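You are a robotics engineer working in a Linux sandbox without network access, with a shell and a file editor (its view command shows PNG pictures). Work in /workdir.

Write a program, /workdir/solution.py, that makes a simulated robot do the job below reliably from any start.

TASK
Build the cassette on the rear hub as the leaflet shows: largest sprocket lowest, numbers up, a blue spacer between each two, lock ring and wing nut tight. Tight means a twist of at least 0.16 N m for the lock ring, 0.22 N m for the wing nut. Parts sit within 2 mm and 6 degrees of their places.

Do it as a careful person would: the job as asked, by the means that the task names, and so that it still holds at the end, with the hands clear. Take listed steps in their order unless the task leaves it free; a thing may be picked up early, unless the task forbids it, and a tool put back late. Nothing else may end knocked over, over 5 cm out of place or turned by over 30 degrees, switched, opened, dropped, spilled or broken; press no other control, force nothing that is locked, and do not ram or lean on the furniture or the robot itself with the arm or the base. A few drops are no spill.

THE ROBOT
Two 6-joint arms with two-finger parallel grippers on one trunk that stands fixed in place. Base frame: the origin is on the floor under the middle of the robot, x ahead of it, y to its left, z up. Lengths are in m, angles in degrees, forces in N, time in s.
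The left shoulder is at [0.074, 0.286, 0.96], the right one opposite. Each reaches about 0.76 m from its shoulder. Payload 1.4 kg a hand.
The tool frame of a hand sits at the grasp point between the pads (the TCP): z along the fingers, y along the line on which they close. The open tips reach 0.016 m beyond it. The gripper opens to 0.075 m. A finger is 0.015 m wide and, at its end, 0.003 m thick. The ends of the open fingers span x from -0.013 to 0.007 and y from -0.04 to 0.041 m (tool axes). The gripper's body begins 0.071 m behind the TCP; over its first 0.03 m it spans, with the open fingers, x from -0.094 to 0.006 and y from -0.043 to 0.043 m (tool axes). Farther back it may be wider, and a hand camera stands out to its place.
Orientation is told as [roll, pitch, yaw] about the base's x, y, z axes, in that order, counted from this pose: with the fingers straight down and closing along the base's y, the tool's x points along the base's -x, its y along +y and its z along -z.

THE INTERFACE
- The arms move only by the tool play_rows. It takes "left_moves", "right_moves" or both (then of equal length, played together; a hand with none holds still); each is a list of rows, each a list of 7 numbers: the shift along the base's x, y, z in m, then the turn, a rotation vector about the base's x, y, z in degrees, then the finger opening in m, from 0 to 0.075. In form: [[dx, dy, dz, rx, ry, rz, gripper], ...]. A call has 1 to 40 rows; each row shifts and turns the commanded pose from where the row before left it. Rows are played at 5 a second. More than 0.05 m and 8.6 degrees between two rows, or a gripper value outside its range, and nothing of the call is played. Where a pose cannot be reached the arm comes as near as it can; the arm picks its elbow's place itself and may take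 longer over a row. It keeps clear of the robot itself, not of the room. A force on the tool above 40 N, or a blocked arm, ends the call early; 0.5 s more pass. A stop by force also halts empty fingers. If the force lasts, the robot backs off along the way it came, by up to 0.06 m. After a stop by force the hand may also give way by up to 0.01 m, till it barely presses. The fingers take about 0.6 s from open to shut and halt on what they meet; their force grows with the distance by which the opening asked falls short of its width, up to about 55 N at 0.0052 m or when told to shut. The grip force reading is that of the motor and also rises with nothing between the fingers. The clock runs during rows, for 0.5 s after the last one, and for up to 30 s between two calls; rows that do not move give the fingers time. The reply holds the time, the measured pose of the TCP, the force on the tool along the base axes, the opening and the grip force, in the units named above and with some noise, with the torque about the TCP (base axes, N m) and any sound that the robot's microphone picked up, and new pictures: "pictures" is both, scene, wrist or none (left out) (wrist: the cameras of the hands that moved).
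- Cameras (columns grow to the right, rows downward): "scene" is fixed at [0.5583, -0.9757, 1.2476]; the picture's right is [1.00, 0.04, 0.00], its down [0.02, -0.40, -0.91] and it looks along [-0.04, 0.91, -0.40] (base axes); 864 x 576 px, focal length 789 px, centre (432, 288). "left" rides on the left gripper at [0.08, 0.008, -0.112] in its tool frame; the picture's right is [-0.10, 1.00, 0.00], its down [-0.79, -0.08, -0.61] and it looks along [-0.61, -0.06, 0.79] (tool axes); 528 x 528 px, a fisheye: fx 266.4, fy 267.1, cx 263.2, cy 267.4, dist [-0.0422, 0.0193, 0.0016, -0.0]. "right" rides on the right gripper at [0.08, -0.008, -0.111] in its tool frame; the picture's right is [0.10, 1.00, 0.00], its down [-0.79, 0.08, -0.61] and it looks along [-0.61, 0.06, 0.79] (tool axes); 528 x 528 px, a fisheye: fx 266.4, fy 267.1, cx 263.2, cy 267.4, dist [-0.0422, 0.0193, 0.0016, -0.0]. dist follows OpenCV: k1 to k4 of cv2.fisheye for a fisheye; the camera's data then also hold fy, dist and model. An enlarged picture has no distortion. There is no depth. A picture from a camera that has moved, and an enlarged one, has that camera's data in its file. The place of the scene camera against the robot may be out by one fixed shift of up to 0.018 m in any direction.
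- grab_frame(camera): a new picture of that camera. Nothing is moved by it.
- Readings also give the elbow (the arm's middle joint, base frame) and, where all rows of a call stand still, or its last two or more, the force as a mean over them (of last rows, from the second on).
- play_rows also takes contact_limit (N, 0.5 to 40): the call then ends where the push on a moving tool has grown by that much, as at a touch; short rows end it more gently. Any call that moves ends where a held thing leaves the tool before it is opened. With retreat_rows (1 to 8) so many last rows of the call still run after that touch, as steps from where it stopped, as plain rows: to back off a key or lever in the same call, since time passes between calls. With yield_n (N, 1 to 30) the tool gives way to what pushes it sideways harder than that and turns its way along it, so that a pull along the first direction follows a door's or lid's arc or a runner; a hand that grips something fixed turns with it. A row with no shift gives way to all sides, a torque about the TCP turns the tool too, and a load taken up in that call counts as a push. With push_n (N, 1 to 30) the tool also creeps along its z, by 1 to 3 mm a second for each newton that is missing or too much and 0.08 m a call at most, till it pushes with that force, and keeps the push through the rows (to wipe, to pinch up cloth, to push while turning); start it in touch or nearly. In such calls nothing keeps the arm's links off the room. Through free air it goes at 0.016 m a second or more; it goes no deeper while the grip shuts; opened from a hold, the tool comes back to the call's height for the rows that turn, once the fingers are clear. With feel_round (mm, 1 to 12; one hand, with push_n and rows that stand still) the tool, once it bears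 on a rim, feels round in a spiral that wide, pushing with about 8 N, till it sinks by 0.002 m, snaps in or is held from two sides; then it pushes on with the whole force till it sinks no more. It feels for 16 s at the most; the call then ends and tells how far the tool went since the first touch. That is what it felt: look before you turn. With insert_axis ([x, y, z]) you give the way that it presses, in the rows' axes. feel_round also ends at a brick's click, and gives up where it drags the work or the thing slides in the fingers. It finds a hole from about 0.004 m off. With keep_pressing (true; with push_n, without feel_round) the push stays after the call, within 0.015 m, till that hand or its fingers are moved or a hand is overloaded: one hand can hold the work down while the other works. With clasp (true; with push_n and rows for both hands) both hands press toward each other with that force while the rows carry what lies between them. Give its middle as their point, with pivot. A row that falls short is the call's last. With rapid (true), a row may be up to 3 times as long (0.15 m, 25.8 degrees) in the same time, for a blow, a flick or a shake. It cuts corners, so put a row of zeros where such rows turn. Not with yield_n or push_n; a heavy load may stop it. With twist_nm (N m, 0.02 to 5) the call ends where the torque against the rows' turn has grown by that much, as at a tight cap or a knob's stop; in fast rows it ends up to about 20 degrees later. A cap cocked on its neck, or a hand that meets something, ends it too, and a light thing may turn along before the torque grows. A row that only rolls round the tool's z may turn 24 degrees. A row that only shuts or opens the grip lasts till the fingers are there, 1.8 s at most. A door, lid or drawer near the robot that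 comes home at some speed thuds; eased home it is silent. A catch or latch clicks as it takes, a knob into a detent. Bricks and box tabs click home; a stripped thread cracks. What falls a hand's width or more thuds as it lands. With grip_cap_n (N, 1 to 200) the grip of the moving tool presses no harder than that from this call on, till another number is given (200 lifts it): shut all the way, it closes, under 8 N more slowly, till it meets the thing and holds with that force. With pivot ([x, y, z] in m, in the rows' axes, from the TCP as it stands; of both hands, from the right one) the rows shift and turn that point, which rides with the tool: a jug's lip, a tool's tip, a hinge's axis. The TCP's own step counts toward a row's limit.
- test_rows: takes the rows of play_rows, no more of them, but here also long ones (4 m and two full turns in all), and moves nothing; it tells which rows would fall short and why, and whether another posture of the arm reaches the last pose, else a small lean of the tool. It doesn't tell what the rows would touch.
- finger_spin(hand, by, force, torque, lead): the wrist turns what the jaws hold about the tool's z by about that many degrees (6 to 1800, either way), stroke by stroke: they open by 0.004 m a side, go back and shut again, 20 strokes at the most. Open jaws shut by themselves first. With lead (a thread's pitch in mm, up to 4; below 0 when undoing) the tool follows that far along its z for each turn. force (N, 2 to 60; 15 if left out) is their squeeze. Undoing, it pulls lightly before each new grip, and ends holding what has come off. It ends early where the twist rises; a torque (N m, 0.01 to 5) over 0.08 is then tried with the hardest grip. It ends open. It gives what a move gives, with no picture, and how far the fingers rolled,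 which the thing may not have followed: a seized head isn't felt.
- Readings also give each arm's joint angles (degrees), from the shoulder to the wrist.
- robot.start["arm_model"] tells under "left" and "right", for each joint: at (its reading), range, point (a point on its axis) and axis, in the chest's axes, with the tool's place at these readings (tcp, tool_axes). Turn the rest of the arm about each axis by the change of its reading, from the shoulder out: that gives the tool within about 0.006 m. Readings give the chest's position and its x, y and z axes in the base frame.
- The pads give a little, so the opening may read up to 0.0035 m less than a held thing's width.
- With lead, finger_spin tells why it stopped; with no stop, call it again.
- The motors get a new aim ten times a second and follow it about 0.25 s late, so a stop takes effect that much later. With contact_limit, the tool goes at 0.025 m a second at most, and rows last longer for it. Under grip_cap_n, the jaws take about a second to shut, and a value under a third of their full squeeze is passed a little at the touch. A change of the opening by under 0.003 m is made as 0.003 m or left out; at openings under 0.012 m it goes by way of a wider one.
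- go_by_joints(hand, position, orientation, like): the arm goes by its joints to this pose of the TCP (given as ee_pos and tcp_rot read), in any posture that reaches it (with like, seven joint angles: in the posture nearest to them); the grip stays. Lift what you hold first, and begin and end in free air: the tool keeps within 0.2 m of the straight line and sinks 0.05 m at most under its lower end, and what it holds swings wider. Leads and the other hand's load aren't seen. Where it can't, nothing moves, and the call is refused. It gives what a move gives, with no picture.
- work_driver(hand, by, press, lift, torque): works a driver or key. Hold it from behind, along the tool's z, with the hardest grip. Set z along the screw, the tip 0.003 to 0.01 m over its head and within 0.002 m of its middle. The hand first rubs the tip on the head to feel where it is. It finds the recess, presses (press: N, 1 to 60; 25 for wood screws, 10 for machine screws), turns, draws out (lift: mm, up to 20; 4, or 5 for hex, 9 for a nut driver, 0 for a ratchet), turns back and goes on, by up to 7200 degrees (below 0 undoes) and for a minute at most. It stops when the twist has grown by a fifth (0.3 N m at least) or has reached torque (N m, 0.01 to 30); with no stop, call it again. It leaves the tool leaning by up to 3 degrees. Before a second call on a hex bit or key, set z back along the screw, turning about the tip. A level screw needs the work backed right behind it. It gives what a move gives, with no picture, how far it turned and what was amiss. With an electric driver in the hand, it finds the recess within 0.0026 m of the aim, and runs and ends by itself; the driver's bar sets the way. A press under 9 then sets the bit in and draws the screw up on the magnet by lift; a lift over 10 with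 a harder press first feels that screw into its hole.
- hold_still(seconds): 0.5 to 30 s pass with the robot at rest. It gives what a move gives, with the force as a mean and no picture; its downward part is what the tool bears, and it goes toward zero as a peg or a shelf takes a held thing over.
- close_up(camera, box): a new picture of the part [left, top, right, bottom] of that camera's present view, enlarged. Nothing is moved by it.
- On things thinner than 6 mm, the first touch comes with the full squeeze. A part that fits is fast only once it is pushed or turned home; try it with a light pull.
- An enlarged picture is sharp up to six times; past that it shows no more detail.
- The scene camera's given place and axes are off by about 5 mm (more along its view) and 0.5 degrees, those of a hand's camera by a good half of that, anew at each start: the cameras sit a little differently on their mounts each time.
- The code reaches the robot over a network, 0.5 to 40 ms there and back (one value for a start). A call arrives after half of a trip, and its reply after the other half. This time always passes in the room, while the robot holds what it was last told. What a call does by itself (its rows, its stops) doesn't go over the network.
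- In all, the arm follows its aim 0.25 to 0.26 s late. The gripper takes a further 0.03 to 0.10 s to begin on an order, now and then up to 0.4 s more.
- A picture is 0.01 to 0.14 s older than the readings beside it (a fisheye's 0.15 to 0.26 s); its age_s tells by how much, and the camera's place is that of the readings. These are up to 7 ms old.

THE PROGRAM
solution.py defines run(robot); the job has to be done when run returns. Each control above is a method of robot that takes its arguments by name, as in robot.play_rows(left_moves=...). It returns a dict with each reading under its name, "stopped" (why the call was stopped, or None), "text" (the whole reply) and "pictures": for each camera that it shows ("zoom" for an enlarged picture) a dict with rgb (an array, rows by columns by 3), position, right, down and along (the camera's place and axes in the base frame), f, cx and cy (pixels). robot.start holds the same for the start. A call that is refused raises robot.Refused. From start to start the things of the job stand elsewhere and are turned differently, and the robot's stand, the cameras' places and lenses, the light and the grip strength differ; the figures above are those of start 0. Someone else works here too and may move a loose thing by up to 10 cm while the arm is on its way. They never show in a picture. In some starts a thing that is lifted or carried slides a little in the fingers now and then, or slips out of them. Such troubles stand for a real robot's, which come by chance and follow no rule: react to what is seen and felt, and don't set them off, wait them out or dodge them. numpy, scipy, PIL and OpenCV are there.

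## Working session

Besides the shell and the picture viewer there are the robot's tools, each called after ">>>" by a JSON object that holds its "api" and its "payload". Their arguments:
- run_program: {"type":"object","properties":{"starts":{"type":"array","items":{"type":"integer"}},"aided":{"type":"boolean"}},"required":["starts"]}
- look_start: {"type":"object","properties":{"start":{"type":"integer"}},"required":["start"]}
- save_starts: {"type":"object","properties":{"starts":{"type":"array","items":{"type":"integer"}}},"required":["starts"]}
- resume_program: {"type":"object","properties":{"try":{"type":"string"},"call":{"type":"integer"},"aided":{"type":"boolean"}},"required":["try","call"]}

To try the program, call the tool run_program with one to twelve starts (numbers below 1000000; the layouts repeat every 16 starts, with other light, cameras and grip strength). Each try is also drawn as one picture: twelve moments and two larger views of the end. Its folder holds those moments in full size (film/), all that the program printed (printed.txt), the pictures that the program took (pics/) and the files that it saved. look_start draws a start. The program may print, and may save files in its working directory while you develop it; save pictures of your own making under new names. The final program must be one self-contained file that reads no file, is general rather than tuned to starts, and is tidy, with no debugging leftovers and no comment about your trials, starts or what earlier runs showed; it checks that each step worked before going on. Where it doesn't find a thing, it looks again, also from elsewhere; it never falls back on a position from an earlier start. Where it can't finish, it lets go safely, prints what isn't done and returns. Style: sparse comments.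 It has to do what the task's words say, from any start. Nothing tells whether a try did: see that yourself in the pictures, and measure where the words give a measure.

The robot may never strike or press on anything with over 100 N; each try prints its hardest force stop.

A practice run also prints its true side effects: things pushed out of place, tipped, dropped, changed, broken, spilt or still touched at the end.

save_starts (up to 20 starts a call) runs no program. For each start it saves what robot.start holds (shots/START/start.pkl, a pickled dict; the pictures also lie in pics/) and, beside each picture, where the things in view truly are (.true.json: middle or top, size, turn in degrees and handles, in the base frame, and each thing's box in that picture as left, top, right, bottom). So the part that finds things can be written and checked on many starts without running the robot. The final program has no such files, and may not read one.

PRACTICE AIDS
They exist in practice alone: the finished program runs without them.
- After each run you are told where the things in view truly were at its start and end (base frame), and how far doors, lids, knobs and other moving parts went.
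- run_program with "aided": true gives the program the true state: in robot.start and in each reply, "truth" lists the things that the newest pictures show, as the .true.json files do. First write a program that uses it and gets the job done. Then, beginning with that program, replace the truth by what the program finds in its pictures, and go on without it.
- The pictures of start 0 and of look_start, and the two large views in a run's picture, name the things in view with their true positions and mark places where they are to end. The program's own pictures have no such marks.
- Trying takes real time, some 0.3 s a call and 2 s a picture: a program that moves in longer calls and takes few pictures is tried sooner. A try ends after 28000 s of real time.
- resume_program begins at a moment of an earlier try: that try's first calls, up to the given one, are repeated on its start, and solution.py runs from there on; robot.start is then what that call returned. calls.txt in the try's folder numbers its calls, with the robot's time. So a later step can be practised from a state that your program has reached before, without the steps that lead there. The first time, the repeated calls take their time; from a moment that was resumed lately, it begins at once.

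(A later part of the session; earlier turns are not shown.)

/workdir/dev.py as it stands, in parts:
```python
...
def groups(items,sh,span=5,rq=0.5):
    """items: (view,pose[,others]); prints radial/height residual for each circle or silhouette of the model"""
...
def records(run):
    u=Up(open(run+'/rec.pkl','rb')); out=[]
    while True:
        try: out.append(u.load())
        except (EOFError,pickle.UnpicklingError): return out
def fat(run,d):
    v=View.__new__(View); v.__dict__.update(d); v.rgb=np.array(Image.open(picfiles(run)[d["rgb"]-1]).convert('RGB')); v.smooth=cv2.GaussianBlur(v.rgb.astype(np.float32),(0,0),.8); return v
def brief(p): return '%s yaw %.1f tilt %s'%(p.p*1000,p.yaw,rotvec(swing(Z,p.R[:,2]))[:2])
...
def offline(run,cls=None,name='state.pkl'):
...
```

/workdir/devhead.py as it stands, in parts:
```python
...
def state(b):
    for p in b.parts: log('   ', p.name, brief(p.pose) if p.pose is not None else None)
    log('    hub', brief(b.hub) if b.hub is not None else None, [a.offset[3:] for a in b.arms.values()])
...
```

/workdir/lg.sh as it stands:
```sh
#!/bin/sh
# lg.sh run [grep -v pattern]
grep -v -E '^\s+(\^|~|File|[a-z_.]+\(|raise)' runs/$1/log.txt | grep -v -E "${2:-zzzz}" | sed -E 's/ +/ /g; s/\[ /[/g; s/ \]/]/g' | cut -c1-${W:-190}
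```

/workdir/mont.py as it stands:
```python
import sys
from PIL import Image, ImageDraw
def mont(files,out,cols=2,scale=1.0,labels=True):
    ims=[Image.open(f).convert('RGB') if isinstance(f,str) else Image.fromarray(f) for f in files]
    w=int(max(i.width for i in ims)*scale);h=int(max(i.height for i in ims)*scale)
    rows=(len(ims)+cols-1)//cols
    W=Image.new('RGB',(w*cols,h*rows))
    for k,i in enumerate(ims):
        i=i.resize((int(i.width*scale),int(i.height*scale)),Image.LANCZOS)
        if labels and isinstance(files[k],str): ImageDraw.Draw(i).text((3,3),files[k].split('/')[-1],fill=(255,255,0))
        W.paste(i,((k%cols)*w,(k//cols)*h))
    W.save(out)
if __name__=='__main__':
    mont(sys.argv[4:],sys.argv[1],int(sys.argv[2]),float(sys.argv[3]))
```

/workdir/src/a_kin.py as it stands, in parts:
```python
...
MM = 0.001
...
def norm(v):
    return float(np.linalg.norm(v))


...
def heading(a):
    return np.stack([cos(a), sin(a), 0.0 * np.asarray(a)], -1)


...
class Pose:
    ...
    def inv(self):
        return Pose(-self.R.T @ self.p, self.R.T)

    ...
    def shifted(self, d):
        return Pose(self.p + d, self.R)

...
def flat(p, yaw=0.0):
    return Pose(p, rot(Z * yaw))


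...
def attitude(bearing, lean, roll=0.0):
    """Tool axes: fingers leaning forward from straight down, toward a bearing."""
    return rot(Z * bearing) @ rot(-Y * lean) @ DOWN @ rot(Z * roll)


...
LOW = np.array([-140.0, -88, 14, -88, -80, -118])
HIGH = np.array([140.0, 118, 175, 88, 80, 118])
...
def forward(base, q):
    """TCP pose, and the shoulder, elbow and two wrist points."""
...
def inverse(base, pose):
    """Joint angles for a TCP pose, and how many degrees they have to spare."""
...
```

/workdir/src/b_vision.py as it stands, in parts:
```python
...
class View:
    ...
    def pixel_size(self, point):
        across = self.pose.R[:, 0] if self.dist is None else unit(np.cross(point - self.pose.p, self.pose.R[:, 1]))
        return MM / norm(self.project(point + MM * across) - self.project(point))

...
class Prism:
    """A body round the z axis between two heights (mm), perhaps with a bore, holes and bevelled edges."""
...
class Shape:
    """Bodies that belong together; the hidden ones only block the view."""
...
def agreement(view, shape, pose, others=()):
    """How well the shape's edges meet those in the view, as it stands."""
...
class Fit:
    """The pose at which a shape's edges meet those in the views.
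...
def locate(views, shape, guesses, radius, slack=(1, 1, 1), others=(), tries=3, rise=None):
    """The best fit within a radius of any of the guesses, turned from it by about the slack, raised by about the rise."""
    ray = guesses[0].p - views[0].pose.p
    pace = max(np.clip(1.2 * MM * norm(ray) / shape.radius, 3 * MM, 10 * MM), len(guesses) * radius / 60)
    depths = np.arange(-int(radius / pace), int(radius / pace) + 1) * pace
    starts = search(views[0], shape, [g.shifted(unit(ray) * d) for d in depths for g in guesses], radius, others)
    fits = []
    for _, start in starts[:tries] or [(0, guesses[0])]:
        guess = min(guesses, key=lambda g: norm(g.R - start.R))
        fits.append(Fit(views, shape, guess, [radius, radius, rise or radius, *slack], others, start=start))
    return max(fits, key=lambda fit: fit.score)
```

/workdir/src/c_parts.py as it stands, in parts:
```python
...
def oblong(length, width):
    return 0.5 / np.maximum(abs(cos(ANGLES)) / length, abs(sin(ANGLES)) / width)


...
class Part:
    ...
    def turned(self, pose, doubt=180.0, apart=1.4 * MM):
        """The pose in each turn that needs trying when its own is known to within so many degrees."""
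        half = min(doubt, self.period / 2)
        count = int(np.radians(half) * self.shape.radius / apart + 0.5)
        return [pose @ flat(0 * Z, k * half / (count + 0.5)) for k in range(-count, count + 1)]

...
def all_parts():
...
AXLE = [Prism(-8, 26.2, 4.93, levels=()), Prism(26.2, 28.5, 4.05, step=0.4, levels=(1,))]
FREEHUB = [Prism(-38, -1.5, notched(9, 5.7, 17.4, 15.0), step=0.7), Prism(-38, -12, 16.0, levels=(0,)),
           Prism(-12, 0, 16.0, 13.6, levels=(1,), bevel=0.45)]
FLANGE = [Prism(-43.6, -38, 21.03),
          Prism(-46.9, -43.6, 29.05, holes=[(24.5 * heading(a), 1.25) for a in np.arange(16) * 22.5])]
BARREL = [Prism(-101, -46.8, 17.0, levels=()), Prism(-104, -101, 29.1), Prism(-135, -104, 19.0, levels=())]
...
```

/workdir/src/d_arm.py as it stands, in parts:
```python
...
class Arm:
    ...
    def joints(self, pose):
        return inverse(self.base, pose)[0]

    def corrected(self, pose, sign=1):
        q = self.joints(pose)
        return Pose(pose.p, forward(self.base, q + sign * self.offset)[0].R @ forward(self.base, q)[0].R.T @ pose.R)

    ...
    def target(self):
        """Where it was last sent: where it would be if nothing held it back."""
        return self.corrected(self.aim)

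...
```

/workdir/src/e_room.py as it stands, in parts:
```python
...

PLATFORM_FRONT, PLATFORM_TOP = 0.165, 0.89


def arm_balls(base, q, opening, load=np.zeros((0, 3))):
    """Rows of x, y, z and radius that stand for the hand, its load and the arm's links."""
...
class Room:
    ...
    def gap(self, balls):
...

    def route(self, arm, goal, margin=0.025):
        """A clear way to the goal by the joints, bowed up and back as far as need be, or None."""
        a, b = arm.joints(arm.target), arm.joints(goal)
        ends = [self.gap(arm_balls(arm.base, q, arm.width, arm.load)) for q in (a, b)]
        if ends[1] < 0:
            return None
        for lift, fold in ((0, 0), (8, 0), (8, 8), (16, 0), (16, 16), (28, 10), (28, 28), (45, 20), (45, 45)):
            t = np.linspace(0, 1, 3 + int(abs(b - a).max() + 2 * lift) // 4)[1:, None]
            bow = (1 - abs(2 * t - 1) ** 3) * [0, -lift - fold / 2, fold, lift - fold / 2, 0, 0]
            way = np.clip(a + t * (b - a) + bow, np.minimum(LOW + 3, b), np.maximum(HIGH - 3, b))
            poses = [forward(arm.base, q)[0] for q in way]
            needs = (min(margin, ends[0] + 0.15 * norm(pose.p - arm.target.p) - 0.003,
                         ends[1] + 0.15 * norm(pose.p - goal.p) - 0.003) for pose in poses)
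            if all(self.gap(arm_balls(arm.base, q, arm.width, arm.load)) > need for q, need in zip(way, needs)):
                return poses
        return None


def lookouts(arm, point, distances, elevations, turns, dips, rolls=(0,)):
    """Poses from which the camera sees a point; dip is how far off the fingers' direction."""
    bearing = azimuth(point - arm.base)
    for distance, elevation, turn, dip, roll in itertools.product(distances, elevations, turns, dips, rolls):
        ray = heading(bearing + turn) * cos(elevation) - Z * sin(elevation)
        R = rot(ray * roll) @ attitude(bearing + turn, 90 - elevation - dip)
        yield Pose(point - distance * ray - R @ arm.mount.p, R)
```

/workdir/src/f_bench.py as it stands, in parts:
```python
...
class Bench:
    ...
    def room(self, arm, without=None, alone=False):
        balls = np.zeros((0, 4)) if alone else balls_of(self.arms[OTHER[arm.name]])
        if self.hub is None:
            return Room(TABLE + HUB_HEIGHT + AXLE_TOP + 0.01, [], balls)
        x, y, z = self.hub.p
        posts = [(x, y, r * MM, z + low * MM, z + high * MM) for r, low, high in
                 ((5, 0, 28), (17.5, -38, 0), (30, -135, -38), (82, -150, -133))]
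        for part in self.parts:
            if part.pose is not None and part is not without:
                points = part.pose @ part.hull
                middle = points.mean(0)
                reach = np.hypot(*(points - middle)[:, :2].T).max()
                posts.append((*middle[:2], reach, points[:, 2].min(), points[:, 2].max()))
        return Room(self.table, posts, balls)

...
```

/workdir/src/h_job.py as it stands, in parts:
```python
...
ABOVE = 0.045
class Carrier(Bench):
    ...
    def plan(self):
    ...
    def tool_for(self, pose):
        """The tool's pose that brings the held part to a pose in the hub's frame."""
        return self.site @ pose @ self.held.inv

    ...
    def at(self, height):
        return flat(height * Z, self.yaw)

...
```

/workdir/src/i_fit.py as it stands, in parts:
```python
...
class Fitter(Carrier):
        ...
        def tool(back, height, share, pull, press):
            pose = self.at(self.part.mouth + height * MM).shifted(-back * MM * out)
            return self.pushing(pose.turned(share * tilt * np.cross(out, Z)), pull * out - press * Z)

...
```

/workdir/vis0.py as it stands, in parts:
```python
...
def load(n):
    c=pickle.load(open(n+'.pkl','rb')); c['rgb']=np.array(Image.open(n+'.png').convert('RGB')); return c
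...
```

View /tmp/m.png

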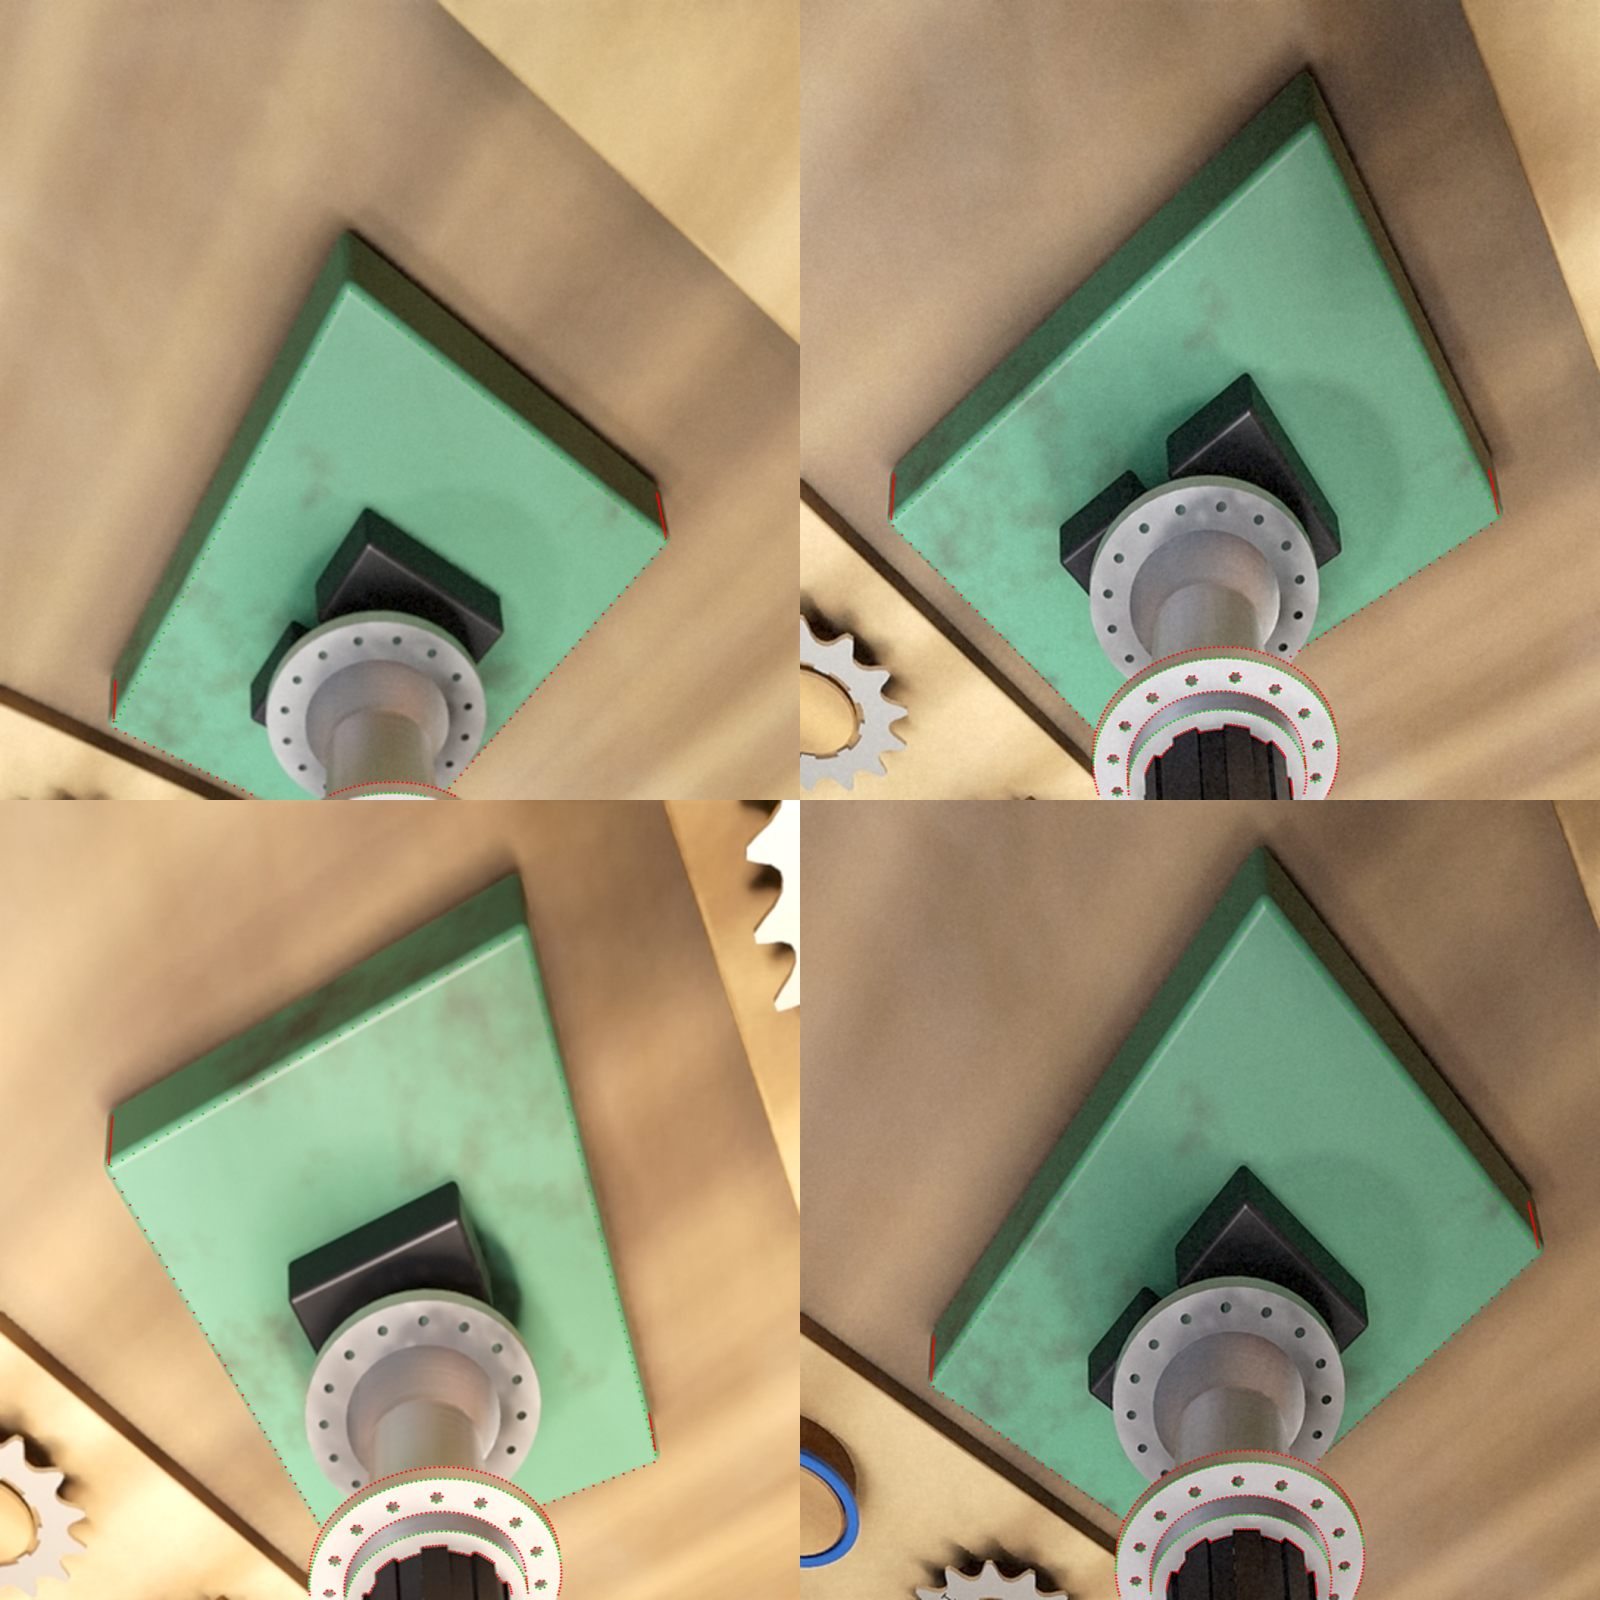

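```bash
cd /workdir && cat > /tmp/f.py <<'E'
from dev import *
items=[]; S=[]
holes=[(24.5 * heading(a), 1.25) for a in np.arange(16) * 22.5]
for s in (0,2,6,7):
    run=f'runs/036_start{s}'
    R=[r for r in records(run) if r['tag']=='locate' and r['where'].startswith('find_hub')]
    r=max(R[1:],key=lambda r:r['score']); V=[fat(run,d) for d in r['views']]
    oth=r['a'][2]; pose=r['pose'] if s else r['pose']@flat(0*Z,180)
    H=Shape([*AXLE,*FREEHUB,*FLANGE],BARREL)
    f=Fit(V,H,pose,[.012]*3+[3,3,2],oth); print(s,'nofoot %.2f'%f.score,brief(f.pose)); items.append((V[1],f.pose,oth)); S.append((V,f.pose,oth))
for z in (-98,-100,-102,-104):
    LF=Prism(z-3.3,z,29.05,holes=holes)
    sh=Shape([LF],[BARREL[0],*FLANGE]); print(z,[round(agreement(v,sh,p,o),2) for v,p,o in items])
LF=Prism(-104,-101,29.05,holes=holes)
groups(items,Shape([LF],[BARREL[0],*FLANGE]),span=6,rq=2)
for bev in (0,.3,.6,1):
    F=Prism(-150,-130,oblong(130,100),step=3,levels=(1,),bevel=bev)
    print(bev,[ (round(g.score,2),np.round((p.inv@g.pose).p*1e3,2)) for V,p,o in S for g in [locate(V,Shape([*AXLE,*FREEHUB,*FLANGE,F],BARREL),[p],.008,(3,3,2),o)]])
E
python3 - < /tmp/f.py
```

```text
0 nofoot 0.81 [544.21  -9.9  897.37] yaw -90.7 tilt [-1.06 -0.47]
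2 nofoot 0.86 [492.47 198.65 882.97] yaw -91.2 tilt [-0.35 -0.35]
6 nofoot 0.84 [578.42 146.61 893.66] yaw 162.3 tilt [-0.16 -0.87]
7 nofoot 0.86 [394.45 147.3  890.26] yaw -91.8 tilt [ 0.02 -0.78]
-98 [np.float64(0.8), np.float64(0.9), np.float64(0.84), np.float64(0.91)]
-100 [np.float64(0.27), np.float64(0.29), np.float64(0.24), np.float64(0.27)]
-102 [np.float64(0.35), np.float64(0.37), np.float64(0.31), np.float64(0.33)]
-104 [np.float64(0.16), np.float64(0.18), np.float64(0.12), np.float64(0.16)]
(np.float64(-104.0), 30) n 332 seen 0.87 dr -0.25 dz 1.87
(np.float64(-101.0), 24) n 201 seen 0.23 dr 0.35 dz -0.13
(np.float64(-101.0), 26) n 128 seen 0.12 dr 0.02 dz -0.04
(np.float64(-101.0), 30) n 557 seen 0.64 dr 0.31 dz -0.09
0 [(0.81, array([ 0.23,  0.18, -0.23])), (0.85, array([ 0.1 ,  0.16, -0.19])), (0.83, array([-0.1 ,  0.04, -0.09])), (0.87, array([ 0.09,  0.09, -0.14]))]
0.3 [(0.82, array([-0.17, -0.13,  0.19])), (0.85, array([-0.01, -0.01,  0.  ])), (0.83, array([ 0.1 , -0.03,  0.08])), (0.87, array([-0.04, -0.05,  0.04]))]
0.6 [(0.8, array([ 0.02,  0.02, -0.04])), (0.86, array([-0.01, -0.02, -0.04])), (0.82, array([ 0.18, -0.06,  0.14])), (0.86, array([-0.01, -0.01, -0.07]))]
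1 [(0.81, array([-0.14, -0.11,  0.11])), (0.87, array([-0.09, -0.16,  0.1 ])), (0.82, array([ 0.3 , -0.11,  0.24])), (0.87, array([-0.12, -0.13,  0.07]))]
```

```bash
cd /workdir && python3 - <<'E'
p='src/c_parts.py'; s=open(p).read()
old=s[s.index('FLANGE = ['):s.index('HEAD = ')]
new='''SPOKES = [(24.5 * heading(a), 1.25) for a in np.arange(16) * 22.5]
FLANGE = [Prism(-43.6, -38, 21.03), Prism(-46.9, -43.6, 29.05, holes=SPOKES)]
BARREL = [Prism(-98, -46.8, 17.0, levels=()), Prism(-130, -101.3, 19.0, levels=())]
FOOT = Prism(-150, -130, oblong(130, 100), step=3, levels=(1,), bevel=0.5)
HUB = Shape([*AXLE, *FREEHUB, *FLANGE, Prism(-101.3, -98, 29.05, holes=SPOKES), FOOT], BARREL)
'''
s=s.replace(old,new); open(p,'w').write(s)
p='src/f_bench.py'; s=open(p).read()
s=s.replace("((5, 0, 28), (17.5, -38, 0), (30, -135, -38), (82, -150, -133))","((5, 0, 28), (17.5, -38, 0), (30, -130, -38), (82, -150, -130))")
open(p,'w').write(s)
E
W=170 ./lg.sh 036_start6 'settle|CK' | tail -22; python3 show.py runs/036_start6 p77:80
```

```text
[p70 68.2s] ===== spoke guard left lean 36 yaw 160
[p72 79.5s] close 0.95 [-0.27 -0.07 -0.41] yaw 0.0 tilt [-0.04 0.21]
[p73 90.2s] held 0.92 [1.65 2.23 -1.8] yaw 0.0 tilt [-1. 0.79] w 47.7 corner [-24.8 34.52 -2.54]
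[p74 94.8s] held 0.90 [0.14 -0.07 -0.1] yaw -0.0 tilt [-0.03 -0.03] w 47.7 corner [-24.94 34.6 -2.4]
[p74 94.8s] site 0.79 [0.81 1.05 -0.33] yaw -0.0 tilt [-0.22 -0.32]
[p74 94.8s] at [-1.8 -3.62 52.24] yaw 160.2 tilt [0.43 0.86] [-3.3 1. -0.1]
[p75 97.3s] held 0.89 [-0.04 0.06 0.05] yaw 0.0 tilt [0.04 -0.01] w 47.7 corner [-24.9 34.54 -2.46]
[p75 97.3s] site 0.85 [0.08 -1.12 -0.08] yaw -0.1 tilt [0.04 -0.05]
[p75 97.3s] at [-5.48 -4.44 24.88] yaw 160.0 tilt [-0.04 0.81] [0.1 0.8 0.]
[p76 106.2s] eye 0.96 0.80 [-4.69 -4.15 -8.96] yaw 160.0 tilt [41.86 -24.49] hub [0.41 0.07 -0.] [-3. -0.7 -1.1]
[p77 114.8s] site 0.67 [9.29 -7.19 0.12] yaw -0.8 tilt [0.52 0.59]
[p78 118.0s] site 0.75 [-1.58 -0.01 0.26] yaw -0.0 tilt [0.07 -0.05]
[p78 123.7s] w 1.1
[p79 124.4s] eye 0.29 0.78 [-3.02 -1.27 -2.79] yaw 159.1 tilt [40.74 -26.28] hub [0.5 -0.03 -0.] [-1.8 -0.8 1.6]
[p80 124.4s] eye 0.48 0.76 [-11.1 -0.15 -13.39] yaw 160.9 tilt [39.13 -26.4] hub [0.5 -0.03 -0.] [-1.8 -0.8 1.6]
[p80 124.4s] Traceback (most recent call last):
 pose = self.follow_plate()
<run_path>.Failed: the spoke guard is not in the fingers

46 p77 see_site<take_by_faces r29 0.67 [571.03 157.58 892.84] yaw 162.7 tilt [-0.81 -0.65]
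47 p78 see_site<take_by_faces r29 0.75 [572.54 157.12 893.12] yaw 162.6 tilt [-0.87 -0.58]
48 p79 observe<follow_plate r68 0.29 [580.78 148.49 890.09] yaw -37.4 tilt [-31.9   36.52]
49 p79 observe<follow_plate r29 0.78 [577.51 148.13 892.87] yaw 163.7 tilt [-0.23 -0.19]
50 p80 observe<follow_plate r68 0.48 [588.24 145.1  879.53] yaw -35.5 tilt [-30.32  36.18]
51 p80 observe<follow_plate r29 0.76 [577.5  148.12 892.87] yaw 163.7 tilt [-0.23 -0.19]
```

View /tmp/m.png

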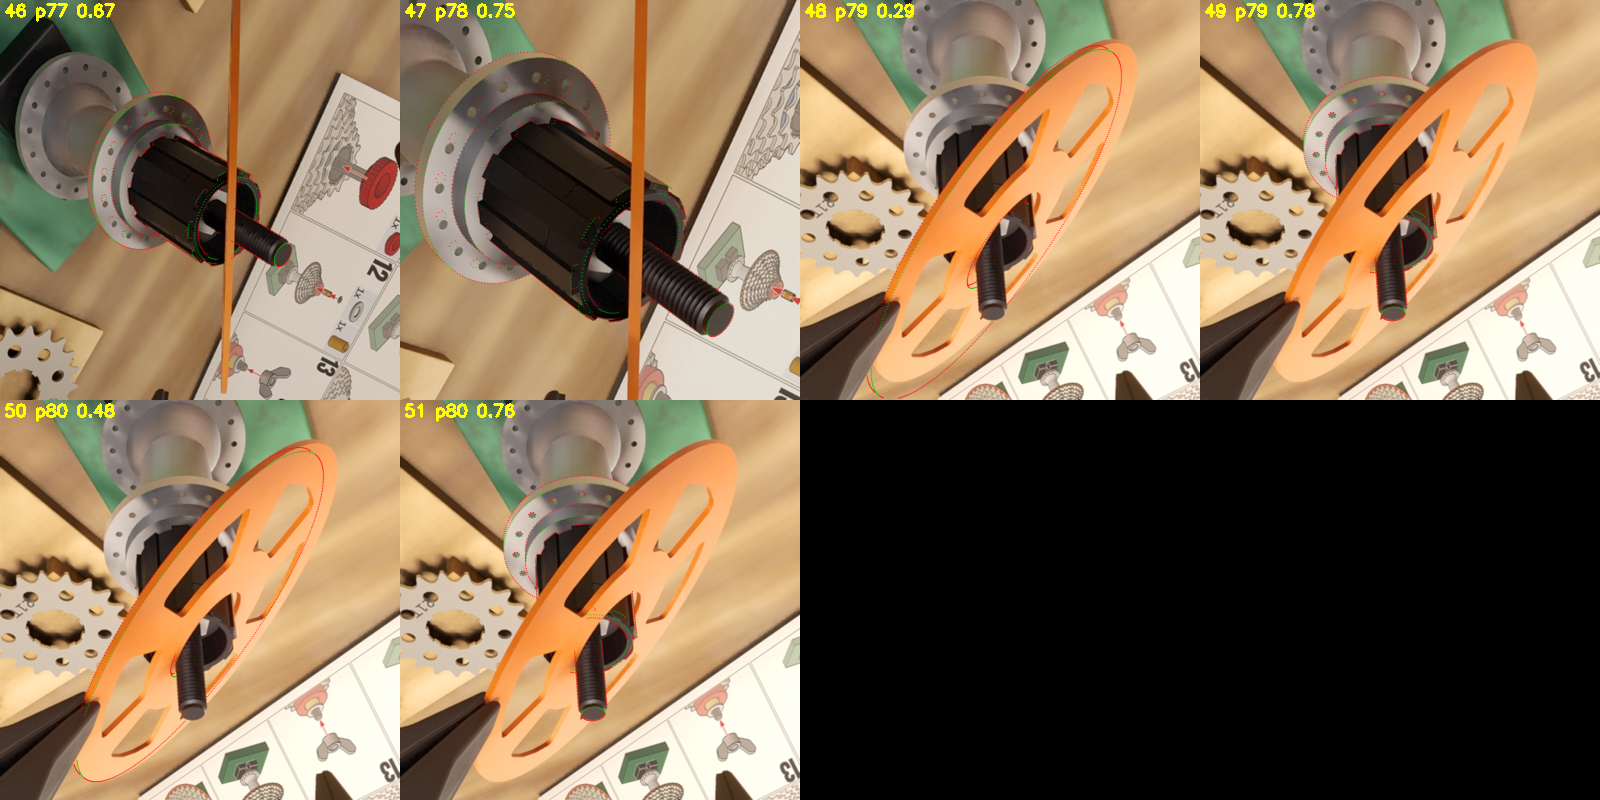

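```bash
cd /workdir && cat > /tmp/f.py <<'E'
from dev import *
run='runs/036_start6'
R=[r for r in records(run) if r['tag']=='locate']
r=R[48]; v=fat(run,r['views'][0]); g=r['guess'][0]; oth=r['a'][2]; sh=r['shape']; hub=R[49]['pose']
print('guess',brief(hub.inv@g))
t=time.time()
for tl in ((0,3,6),(0,4,8,12)):
  G=[g]+[g.turned(a*ax) for a in tl[1:] for ax in heading(np.arange(0,360,360/int(a*2.2)))]
  f=locate([v],sh,G,.012,(4,4,5),oth,tries=5); print(len(G),'%.2f'%f.score,brief(hub.inv@f.pose),brief(g.inv@f.pose),time.time()-t)
for sp in ((16,12,8,5,3,2,2),(24,16,12,8,5,3,2,2)):
  f=Fit([v],sh,g,[.008]*3+[8,8,5],oth,spans=sp); print('%.2f'%f.score,brief(hub.inv@f.pose))
print(v.pixel_size(g.p)*1e3)
E
python3 - < /tmp/f.py
```

```text
guess [-5.19 -4.11 -8.97] yaw 159.9 tilt [ 41.82 -24.56]
20 0.93 [-5.36 -4.62 -8.31] yaw 160.3 tilt [ 38.   -25.84] [-0.14 -0.12  0.83] yaw 1.6 tilt [3.05 2.22] 2.0027527809143066
52 0.94 [-5.37 -4.62 -8.32] yaw 160.9 tilt [ 38.   -25.84] [-0.12 -0.11  0.82] yaw 2.2 tilt [3.05 2.21] 4.836852312088013
0.93 [-5.37 -4.62 -8.32] yaw 158.7 tilt [ 38.   -25.85]
0.93 [-5.36 -4.62 -8.32] yaw 158.7 tilt [ 38.   -25.85]
0.2753581195157
```

```bash
cd /workdir && W=170 ./lg.sh 036_start7 'settle|CK| site ' | tail -22; ls runs/036_start7 runs/036_start2; tail -30 runs/036_start7/log.txt | cut -c1-150
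```

```text
[p57 58.9s] ===== spoke guard left lean 28 yaw 40
[p59 70.4s] close 0.95 [-0.14 0.03 -0.95] yaw -0.0 tilt [0.14 -0.33]
[p60 79.3s] held 0.92 [0.47 1.62 0.79] yaw 0.0 tilt [0.05 -0.03] w 49.6 corner [-25.93 33.89 -5.1]
[p61 83.5s] held 0.93 [0.14 -0.04 -0.07] yaw -0.0 tilt [0. -0.11] w 49.6 corner [-26.08 33.92 -4.98]
[p61 83.5s] at [-3.56 1.58 47.67] yaw 40.1 tilt [0.64 -0.5] [-0.8 0.1 -0.7]
[p62 86.7s] held 0.92 [-0.06 0.01 0.04] yaw -0.0 tilt [0.01 -0.05] w 49.6 corner [-26.02 33.91 -5.]
[p62 86.7s] at [-4.03 0.34 21.16] yaw 39.6 tilt [0.79 -0.4] [0.2 -0.1 1.1]
[p63 99.3s] eye 0.94 0.74 [-5.34 0.34 -5.71] yaw 40.7 tilt [0.31 -47.79] hub [0.33 0.45 0.] [-3.7 0.5 -1.3]
[p65 116.9s] w 1.4
[p66 117.6s] eye 0.93 0.75 [-5.17 0.53 -5.78] yaw 40.6 tilt [-0.05 -47.68] hub [0.29 0.38 0.] [-2. -1.1 0.2]
[p67 128.0s] eye 0.91 0.75 [-5.24 2.26 11.95] yaw 69.8 tilt [0.64 0.77] hub [0.2 0.25 0.] [-1.7 -1.8 0.6]
[p68 141.0s] eye 0.97 0.69 [0.65 0.93 -10.98] yaw 69.7 tilt [-0.59 -0.36] hub [0.28 0.29 0.] [-0.2 0.3 0.7]
[p69 144.0s] eye 0.96 0.73 [0.6 0.65 -36.7] yaw 69.7 tilt [-0.08 -0.19] hub [0.23 0.24 0.] [-1.1 -1.3 0.9]
[p70 149.0s] eye 0.95 0.73 [0.4 0.77 -38.83] yaw 70.0 tilt [-0.2 0.16] hub [0.29 0.33 0.] [1.4 0.3 -1.5]
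[p70 149.0s] SEAT spoke guard [-0.16 0.15 0.03] yaw 70.0 tilt [-0.2 0.16]
[p70 149.0s] ===== 32-tooth sprocket left lean 28 yaw 320.0
[p72 156.4s] close 0.91 [0.36 0.07 -0.8] yaw 0.1 tilt [-0.11 -0.13]
[p73 163.8s] held 0.89 [-2.67 -0.13 0.05] yaw -0.1 tilt [0.01 0.29] w 46.4 corner [-35.75 -17.93 -3.79]
[p73 169.7s] Traceback (most recent call last):
<run_path>.Failed: the left arm has no clear way

runs/036_start2:
calls.txt
ck_139_p1.pkl
ck_72_p0.pkl
film
film.png
log.txt
pics
printed.txt
rec.pkl
solution.py

runs/036_start7:
calls.txt
ck_157_p1.pkl
ck_86_p0.pkl
film
film.png
log.txt
pics
printed.txt
rec.pkl
solution.py
[p65 113.8s]       settle 0 [-0.25 -3.55 -3.94 -0.37 -0.21 -0.46]
[p65 115.8s]       settle 1 [ 0.35 -1.15  1.06 -0.16 -0.18  0.01]
[p65 116.9s]   w 1.4
[p66 117.6s]   eye 0.93 0.75 [-5.17  0.53 -5.78] yaw 40.6 tilt [ -0.05 -47.68] hub [0.29 0.38 0.  ] [-2.  -1.1  0.2]
[p66 122.3s]       settle 0 [ 0.24 -1.55  2.22  1.24 -0.22  0.08]
[p66 124.2s]       settle 1 [-0.16 -2.15 -1.08  0.43 -0.46 -0.42]
[p67 128.0s]   eye 0.91 0.75 [-5.24  2.26 11.95] yaw 69.8 tilt [0.64 0.77] hub [0.2  0.25 0.  ] [-1.7 -1.8  0.6]
[p67 131.5s]       settle 0 [ 0.42  0.79 -4.05 -0.03  0.32  0.26]
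[p67 133.4s]       settle 1 [ 0.42  0.19 -3.25  0.07  0.22 -0.04]
[p67 135.3s]       settle 2 [-0.08 -0.01 -1.35  0.07  0.02 -0.24]
[p68 141.0s]   eye 0.97 0.69 [  0.65   0.93 -10.98] yaw 69.7 tilt [-0.59 -0.36] hub [0.28 0.29 0.  ] [-0.2  0.3  0.7]
[p69 144.0s]   eye 0.96 0.73 [  0.6    0.65 -36.7 ] yaw 69.7 tilt [-0.08 -0.19] hub [0.23 0.24 0.  ] [-1.1 -1.3  0.9]
[p70 149.0s]   eye 0.95 0.73 [  0.4    0.77 -38.83] yaw 70.0 tilt [-0.2   0.16] hub [0.29 0.33 0.  ] [ 1.4  0.3 -1.5]
[p70 149.0s] SEAT spoke guard [-0.16  0.15  0.03] yaw 70.0 tilt [-0.2   0.16]
[p70 149.0s] CK 157 p1
[p70 149.0s] ===== 32-tooth sprocket left lean 28 yaw 320.0
[p72 156.4s] close 0.91 [ 0.36  0.07 -0.8 ] yaw 0.1 tilt [-0.11 -0.13]
[p72 159.3s]       settle 0 [ 0.28 -1.05 -0.95 -0.23  0.08 -0.19]
[p73 163.8s]   held 0.89 [-2.67 -0.13  0.05] yaw -0.1 tilt [0.01 0.29] w 46.4 corner [-35.75 -17.93  -3.79]
[p73 169.7s] Traceback (most recent call last):
  File "solution.py", line 1549, in run
    b.pick(); b.bring()
              ~~~~~~~^^
  File "solution.py", line 1273, in bring
    self.go(self.arm, self.tool_for(self.at(ABOVE)))
    ~~~~~~~^^^^^^^^^^^^^^^^^^^^^^^^^^^^^^^^^^^^^^^^^
  File "solution.py", line 959, in go
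    raise Failed(f"the {arm.name} arm has no clear way")
<run_path>.Failed: the left arm has no clear way
```

```bash
cd /workdir && cat >> dev.py <<'E'
def load_ck(f,cls=None):
    cls=cls or Plater; parts=all_parts()
    class U(pickle.Unpickler):
        def persistent_load(self,k): return {'cls':lambda:globals()[k[1]],'robot':lambda:None,'part':lambda:parts[k[1]],'zeros':lambda:np.zeros(k[1],np.uint8)}[k[0]]()
    d,ps,n=U(open(f,'rb')).load(); b=cls.__new__(cls); b.__dict__.update(d)
    for q,(pose,seat) in zip(parts,ps): q.pose=pose
    return b
E
cat > /tmp/f.py <<'E'
from dev import *
b=load_ck('runs/036_start7/ck_157_p1.pkl'); p=b.part=b.parts[1]; b.plan(); arm=b.arm
print(arm.name,b.yaw,arm.joints(p.pose@b.hold.tool))
b.held=b.hold.tool.inv; arm.load=b.held@p.hull; arm.width=.0464
arm.aim=arm.read=arm.corrected((p.pose@b.hold.tool).shifted(ABOVE*Z),-1); p.pose=None
goal=b.tool_for(b.at(ABOVE)); q=arm.joints(goal); print(q)
room=b.room(arm,alone=True); balls=arm_balls(arm.base,q,arm.width,arm.load)
g=np.array([room.gap(x[None]) for x in balls]); print(g.min(),g.argmin(),len(g),balls[g.argmin()])
q=arm.joints(arm.target); balls=arm_balls(arm.base,q,arm.width,arm.load)
g=np.array([room.gap(x[None]) for x in balls]); print(g.min(),g.argmin(),len(g),balls[g.argmin()])
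print(room.route(arm,goal) is None, b.room(arm).route(arm,goal) is None)
r=b.arms['right']; print(r.pose.p)
pk=Pose(r.base + 0.28 * heading(-35) + 0.08 * Z, attitude(-35, 15)); r.aim=r.read=pk; print(b.room(arm).route(arm,goal) is None)
E
python3 - < /tmp/f.py
```

```text
left 320.0 [ 11.92  20.03 136.9   -4.89  -1.07   2.26]
[-17.54   3.88 109.65  38.52  -1.28   2.57]
0.014025237560243986 27 483 [0.4  0.16 0.93 0.  ]
0.0456330491245962 451 483 [0.42 0.26 0.81 0.  ]
True True
[0.39 0.01 0.85]
True
```

```bash
cd /workdir && cat >> /tmp/f.py <<'E'
a,bq=arm.joints(arm.target),arm.joints(goal); ends=[room.gap(arm_balls(arm.base,q,arm.width,arm.load)) for q in (a,bq)]
for lift, fold in ((0, 0), (8, 0), (8, 8), (16, 0), (16, 16), (28, 10), (28, 28), (45, 20), (45, 45)):
    t = np.linspace(0, 1, 3 + int(abs(bq - a).max() + 2 * lift) // 4)[1:, None]
    bow = (1 - abs(2 * t - 1) ** 3) * [0, -lift - fold / 2, fold, lift - fold / 2, 0, 0]
    way = np.clip(a + t * (bq - a) + bow, np.minimum(LOW + 3, bq), np.maximum(HIGH - 3, bq))
    out=[]
    for q in way:
        pose=forward(arm.base,q)[0]; need=min(.025, ends[0] + 0.15 * norm(pose.p - arm.target.p) - 0.003, ends[1] + 0.15 * norm(pose.p - goal.p) - 0.003)
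        out.append((room.gap(arm_balls(arm.base,q,arm.width,arm.load))-need)*1e3)
    print(lift,fold,np.round(out).astype(int))
E
python3 - < /tmp/f.py | tail -9
```

```text
0 0 [  6  -7 -21 -20 -20 -24  -5  12   3]
8 0 [  8  -5 -18  -4   5  -9 -11 -22 -12   1  14  11   3]
8 8 [  7  -8 -22 -19  -9  -5 -13 -15 -21 -14   4  12   3]
16 0 [10  0 -5 10 19 10  6  8  4  2 10 16 21 23 22 13  3]
16 16 [  8  -4 -10 -13 -13  -6   1   8   8   5   2   2  -5 -10  -2  13   3]
28 10 [12  1 -5  8 19 28 35 37 35 34 32 32 34 39 36 31 24 27 28 26 25 17  3]
28 28 [ 9 -5 -5 -1  2  5  9  4  1 -1 -3 -4 -5 -6 -5 -2  3 12 18 11  2  7  3]
45 20 [12  5  6 12 14 17  4 -7 -4 -1  2  5  9 12 16 19 19 23 27 30 34 39 43 47 52 56 61 40 34 28 21  3]
45 45 [  6 -14 -10 -11 -15 -28 -41 -51 -58 -64 -68 -71 -74 -75 -77 -78 -78 -75 -71 -66 -60 -53 -44 -34 -23 -11   2  14  25   5   9   3]
```

```bash
cd /workdir && python3 - <<'E'
def sub(p,a,b):
    s=open(p).read(); assert s.count(a)==1,(p,a,s.count(a)); open(p,'w').write(s.replace(a,b))
def between(p,a,z,b):
    s=open(p).read(); i=s.index(a); j=s.index(z,i) if z else len(s); open(p,'w').write(s[:i]+b+s[j:])
sub('src/b_vision.py','''    fits = []
    for _, start in starts[:tries] or [(0, guesses[0])]:
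        guess = min(guesses, key=lambda g: norm(g.R - start.R))
        fits.append(Fit(views, shape, guess, [radius, radius, rise or radius, *slack], others, start=start))
    return max(fits, key=lambda fit: fit.score)
''','''    starts = [start for _, start in starts[:tries]]

    def fit_from(start, **options):
        guess = min(guesses, key=lambda g: norm(g.R - start.R))
        return Fit(views, shape, guess, [radius, radius, rise or radius, *slack], others, start=start, **options)

    fits = [fit_from(start) for start in starts]
    if not any(fit.score > 0.7 for fit in fits):
        fits += [fit_from(start, spans=(20, 14, 10, 7, 5, 3, 2, 2)) for start in guesses[:1] + starts[:2]]
    return max(fits, key=lambda fit: fit.score)
''')
between('src/e_room.py','    def route(','\n\ndef lookouts','''    def route(self, arm, goal, margin=0.025):
        """A clear way to the goal, or None."""
        start = arm.target
        gaps = [self.gap(arm_balls(arm.base, arm.joints(end), arm.width, arm.load)) for end in (start, goal)]
        for way in ways(arm.base, start, goal) if gaps[1] >= 0 else ():
            poses = [forward(arm.base, q)[0] for q in way]
            needs = (min(margin, gaps[0] + 0.15 * norm(pose.p - start.p) - 0.003,
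                         gaps[1] + 0.15 * norm(pose.p - goal.p) - 0.003) for pose in poses)
            if all(self.gap(arm_balls(arm.base, q, arm.width, arm.load)) > need for q, need in zip(way, needs)):
                return poses
        return None


def ways(base, start, goal):
    """Ways by the joints, ever more bowed up and back, and upright at the lower end."""
    for (lift, fold), rise in itertools.product(BOWS, (0, 0.06, 0.12)):
        top = min(start.p[2], goal.p[2]) + rise
        up, down = ([inverse(base, end.shifted(Z * h)) for h in np.arange(0, max(top - end.p[2], 0) + MM, 0.015)]
                    for end in (start, goal))
        if all(spare > 2 for _, spare in up[1:] + down[1:]):
            a, b = up[-1][0], down[-1][0]
            t = np.linspace(0, 1, 3 + int(abs(b - a).max() + 2 * lift) // 4)[1:-1, None]
            bow = (1 - abs(2 * t - 1) ** 3) * [0, -lift - fold / 2, fold, lift - fold / 2, 0, 0]
            across = np.clip(a + t * (b - a) + bow, np.minimum(LOW + 3, b), np.maximum(HIGH - 3, b))
            yield [q for q, _ in up[1:]] + list(across) + [q for q, _ in down[::-1]]
''')
sub('src/e_room.py','PLATFORM_FRONT, PLATFORM_TOP = 0.165, 0.89\n','PLATFORM_FRONT, PLATFORM_TOP = 0.165, 0.89\nBOWS = (0, 0), (8, 0), (8, 8), (16, 0), (16, 16), (28, 10), (28, 28), (45, 20), (45, 45)\n')
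E
cat > /tmp/f.py <<'E'
from dev import *
import glob
for f in sorted(glob.glob('runs/017_start*/state.pkl')):
    run=f[:-10]; b=offline(run,Plater); out=[]
    for k in (16,17,18,19):
        p=b.part=b.parts[k]
        try:
            t=time.time(); b.plan(); out.append('%s tilt %.0f %s lean %.0f (%.1fs)'%(p.name[:4],p.pose.tilt,b.arm.name,np.degrees(np.arccos(-b.hold.tool.R[2,2])),time.time()-t))
        except Failed as e: out.append('%s tilt %.0f FAIL %s'%(p.name[:4],p.pose.tilt,brief(p.pose)))
    print(run[-7:],' | '.join(out))
E
python3 - < /tmp/f.py
```

```text
_start0 lock tilt 2 right lean 40 (0.2s) | slee tilt 90 right lean 60 (0.4s) | wash tilt 1 left lean 40 (0.3s) | wing tilt 93 right lean 64 (0.1s)
_start1 lock tilt 5 left lean 40 (0.2s) | slee tilt 86 right lean 68 (0.5s) | wash tilt 0 left lean 36 (0.2s) | wing tilt 3 right lean 44 (0.1s)
start12 lock tilt 1 left lean 40 (0.2s) | slee tilt 91 right lean 72 (0.5s) | wash tilt 2 left lean 36 (0.2s) | wing tilt 2 right lean 44 (0.1s)
start13 lock tilt 3 left lean 36 (0.2s) | slee tilt 2 right lean 40 (0.3s) | wash tilt 2 left lean 32 (0.2s) | wing tilt 2 right lean 36 (0.1s)
start15 lock tilt 1 left lean 16 (0.0s) | slee tilt 1 left lean 20 (0.1s) | wash tilt 2 left lean 16 (0.0s) | wing tilt 3 left lean 36 (0.1s)
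_start2 lock tilt 2 left lean 20 (0.1s) | slee tilt 1 left lean 24 (0.1s) | wash tilt 1 left lean 20 (0.1s) | wing tilt 2 left lean 32 (0.1s)
_start3 lock tilt 1 left lean 24 (0.1s) | slee tilt 1 left lean 24 (0.1s) | wash tilt 2 left lean 20 (0.1s) | wing tilt 1 left lean 52 (0.2s)
_start4 lock tilt 0 left lean 16 (0.0s) | slee tilt 1 left lean 24 (0.2s) | wash tilt 3 left lean 16 (0.0s) | wing tilt 2 left lean 36 (0.1s)
_start6 lock tilt 0 left lean 36 (0.2s) | slee tilt 1 left lean 36 (0.3s) | wash tilt 1 left lean 36 (0.2s) | wing tilt 1 left lean 52 (0.1s)
_start7 lock tilt 0 left lean 16 (0.0s) | slee tilt 1 left lean 20 (0.1s) | wash tilt 0 left lean 16 (0.0s) | wing tilt 87 right lean 76 (0.1s)
_start8 lock tilt 0 left lean 16 (0.0s) | slee tilt 1 left lean 24 (0.1s) | wash tilt 1 left lean 16 (0.0s) | wing tilt 89 FAIL [ 299.61 -237.27  756.16] yaw -135.1 tilt [-62.35 -64.08]
_start9 lock tilt 1 left lean 28 (0.1s) | slee tilt 90 left lean 68 (0.6s) | wash tilt 4 left lean 20 (0.1s) | wing tilt 1 right lean 40 (0.1s)
```

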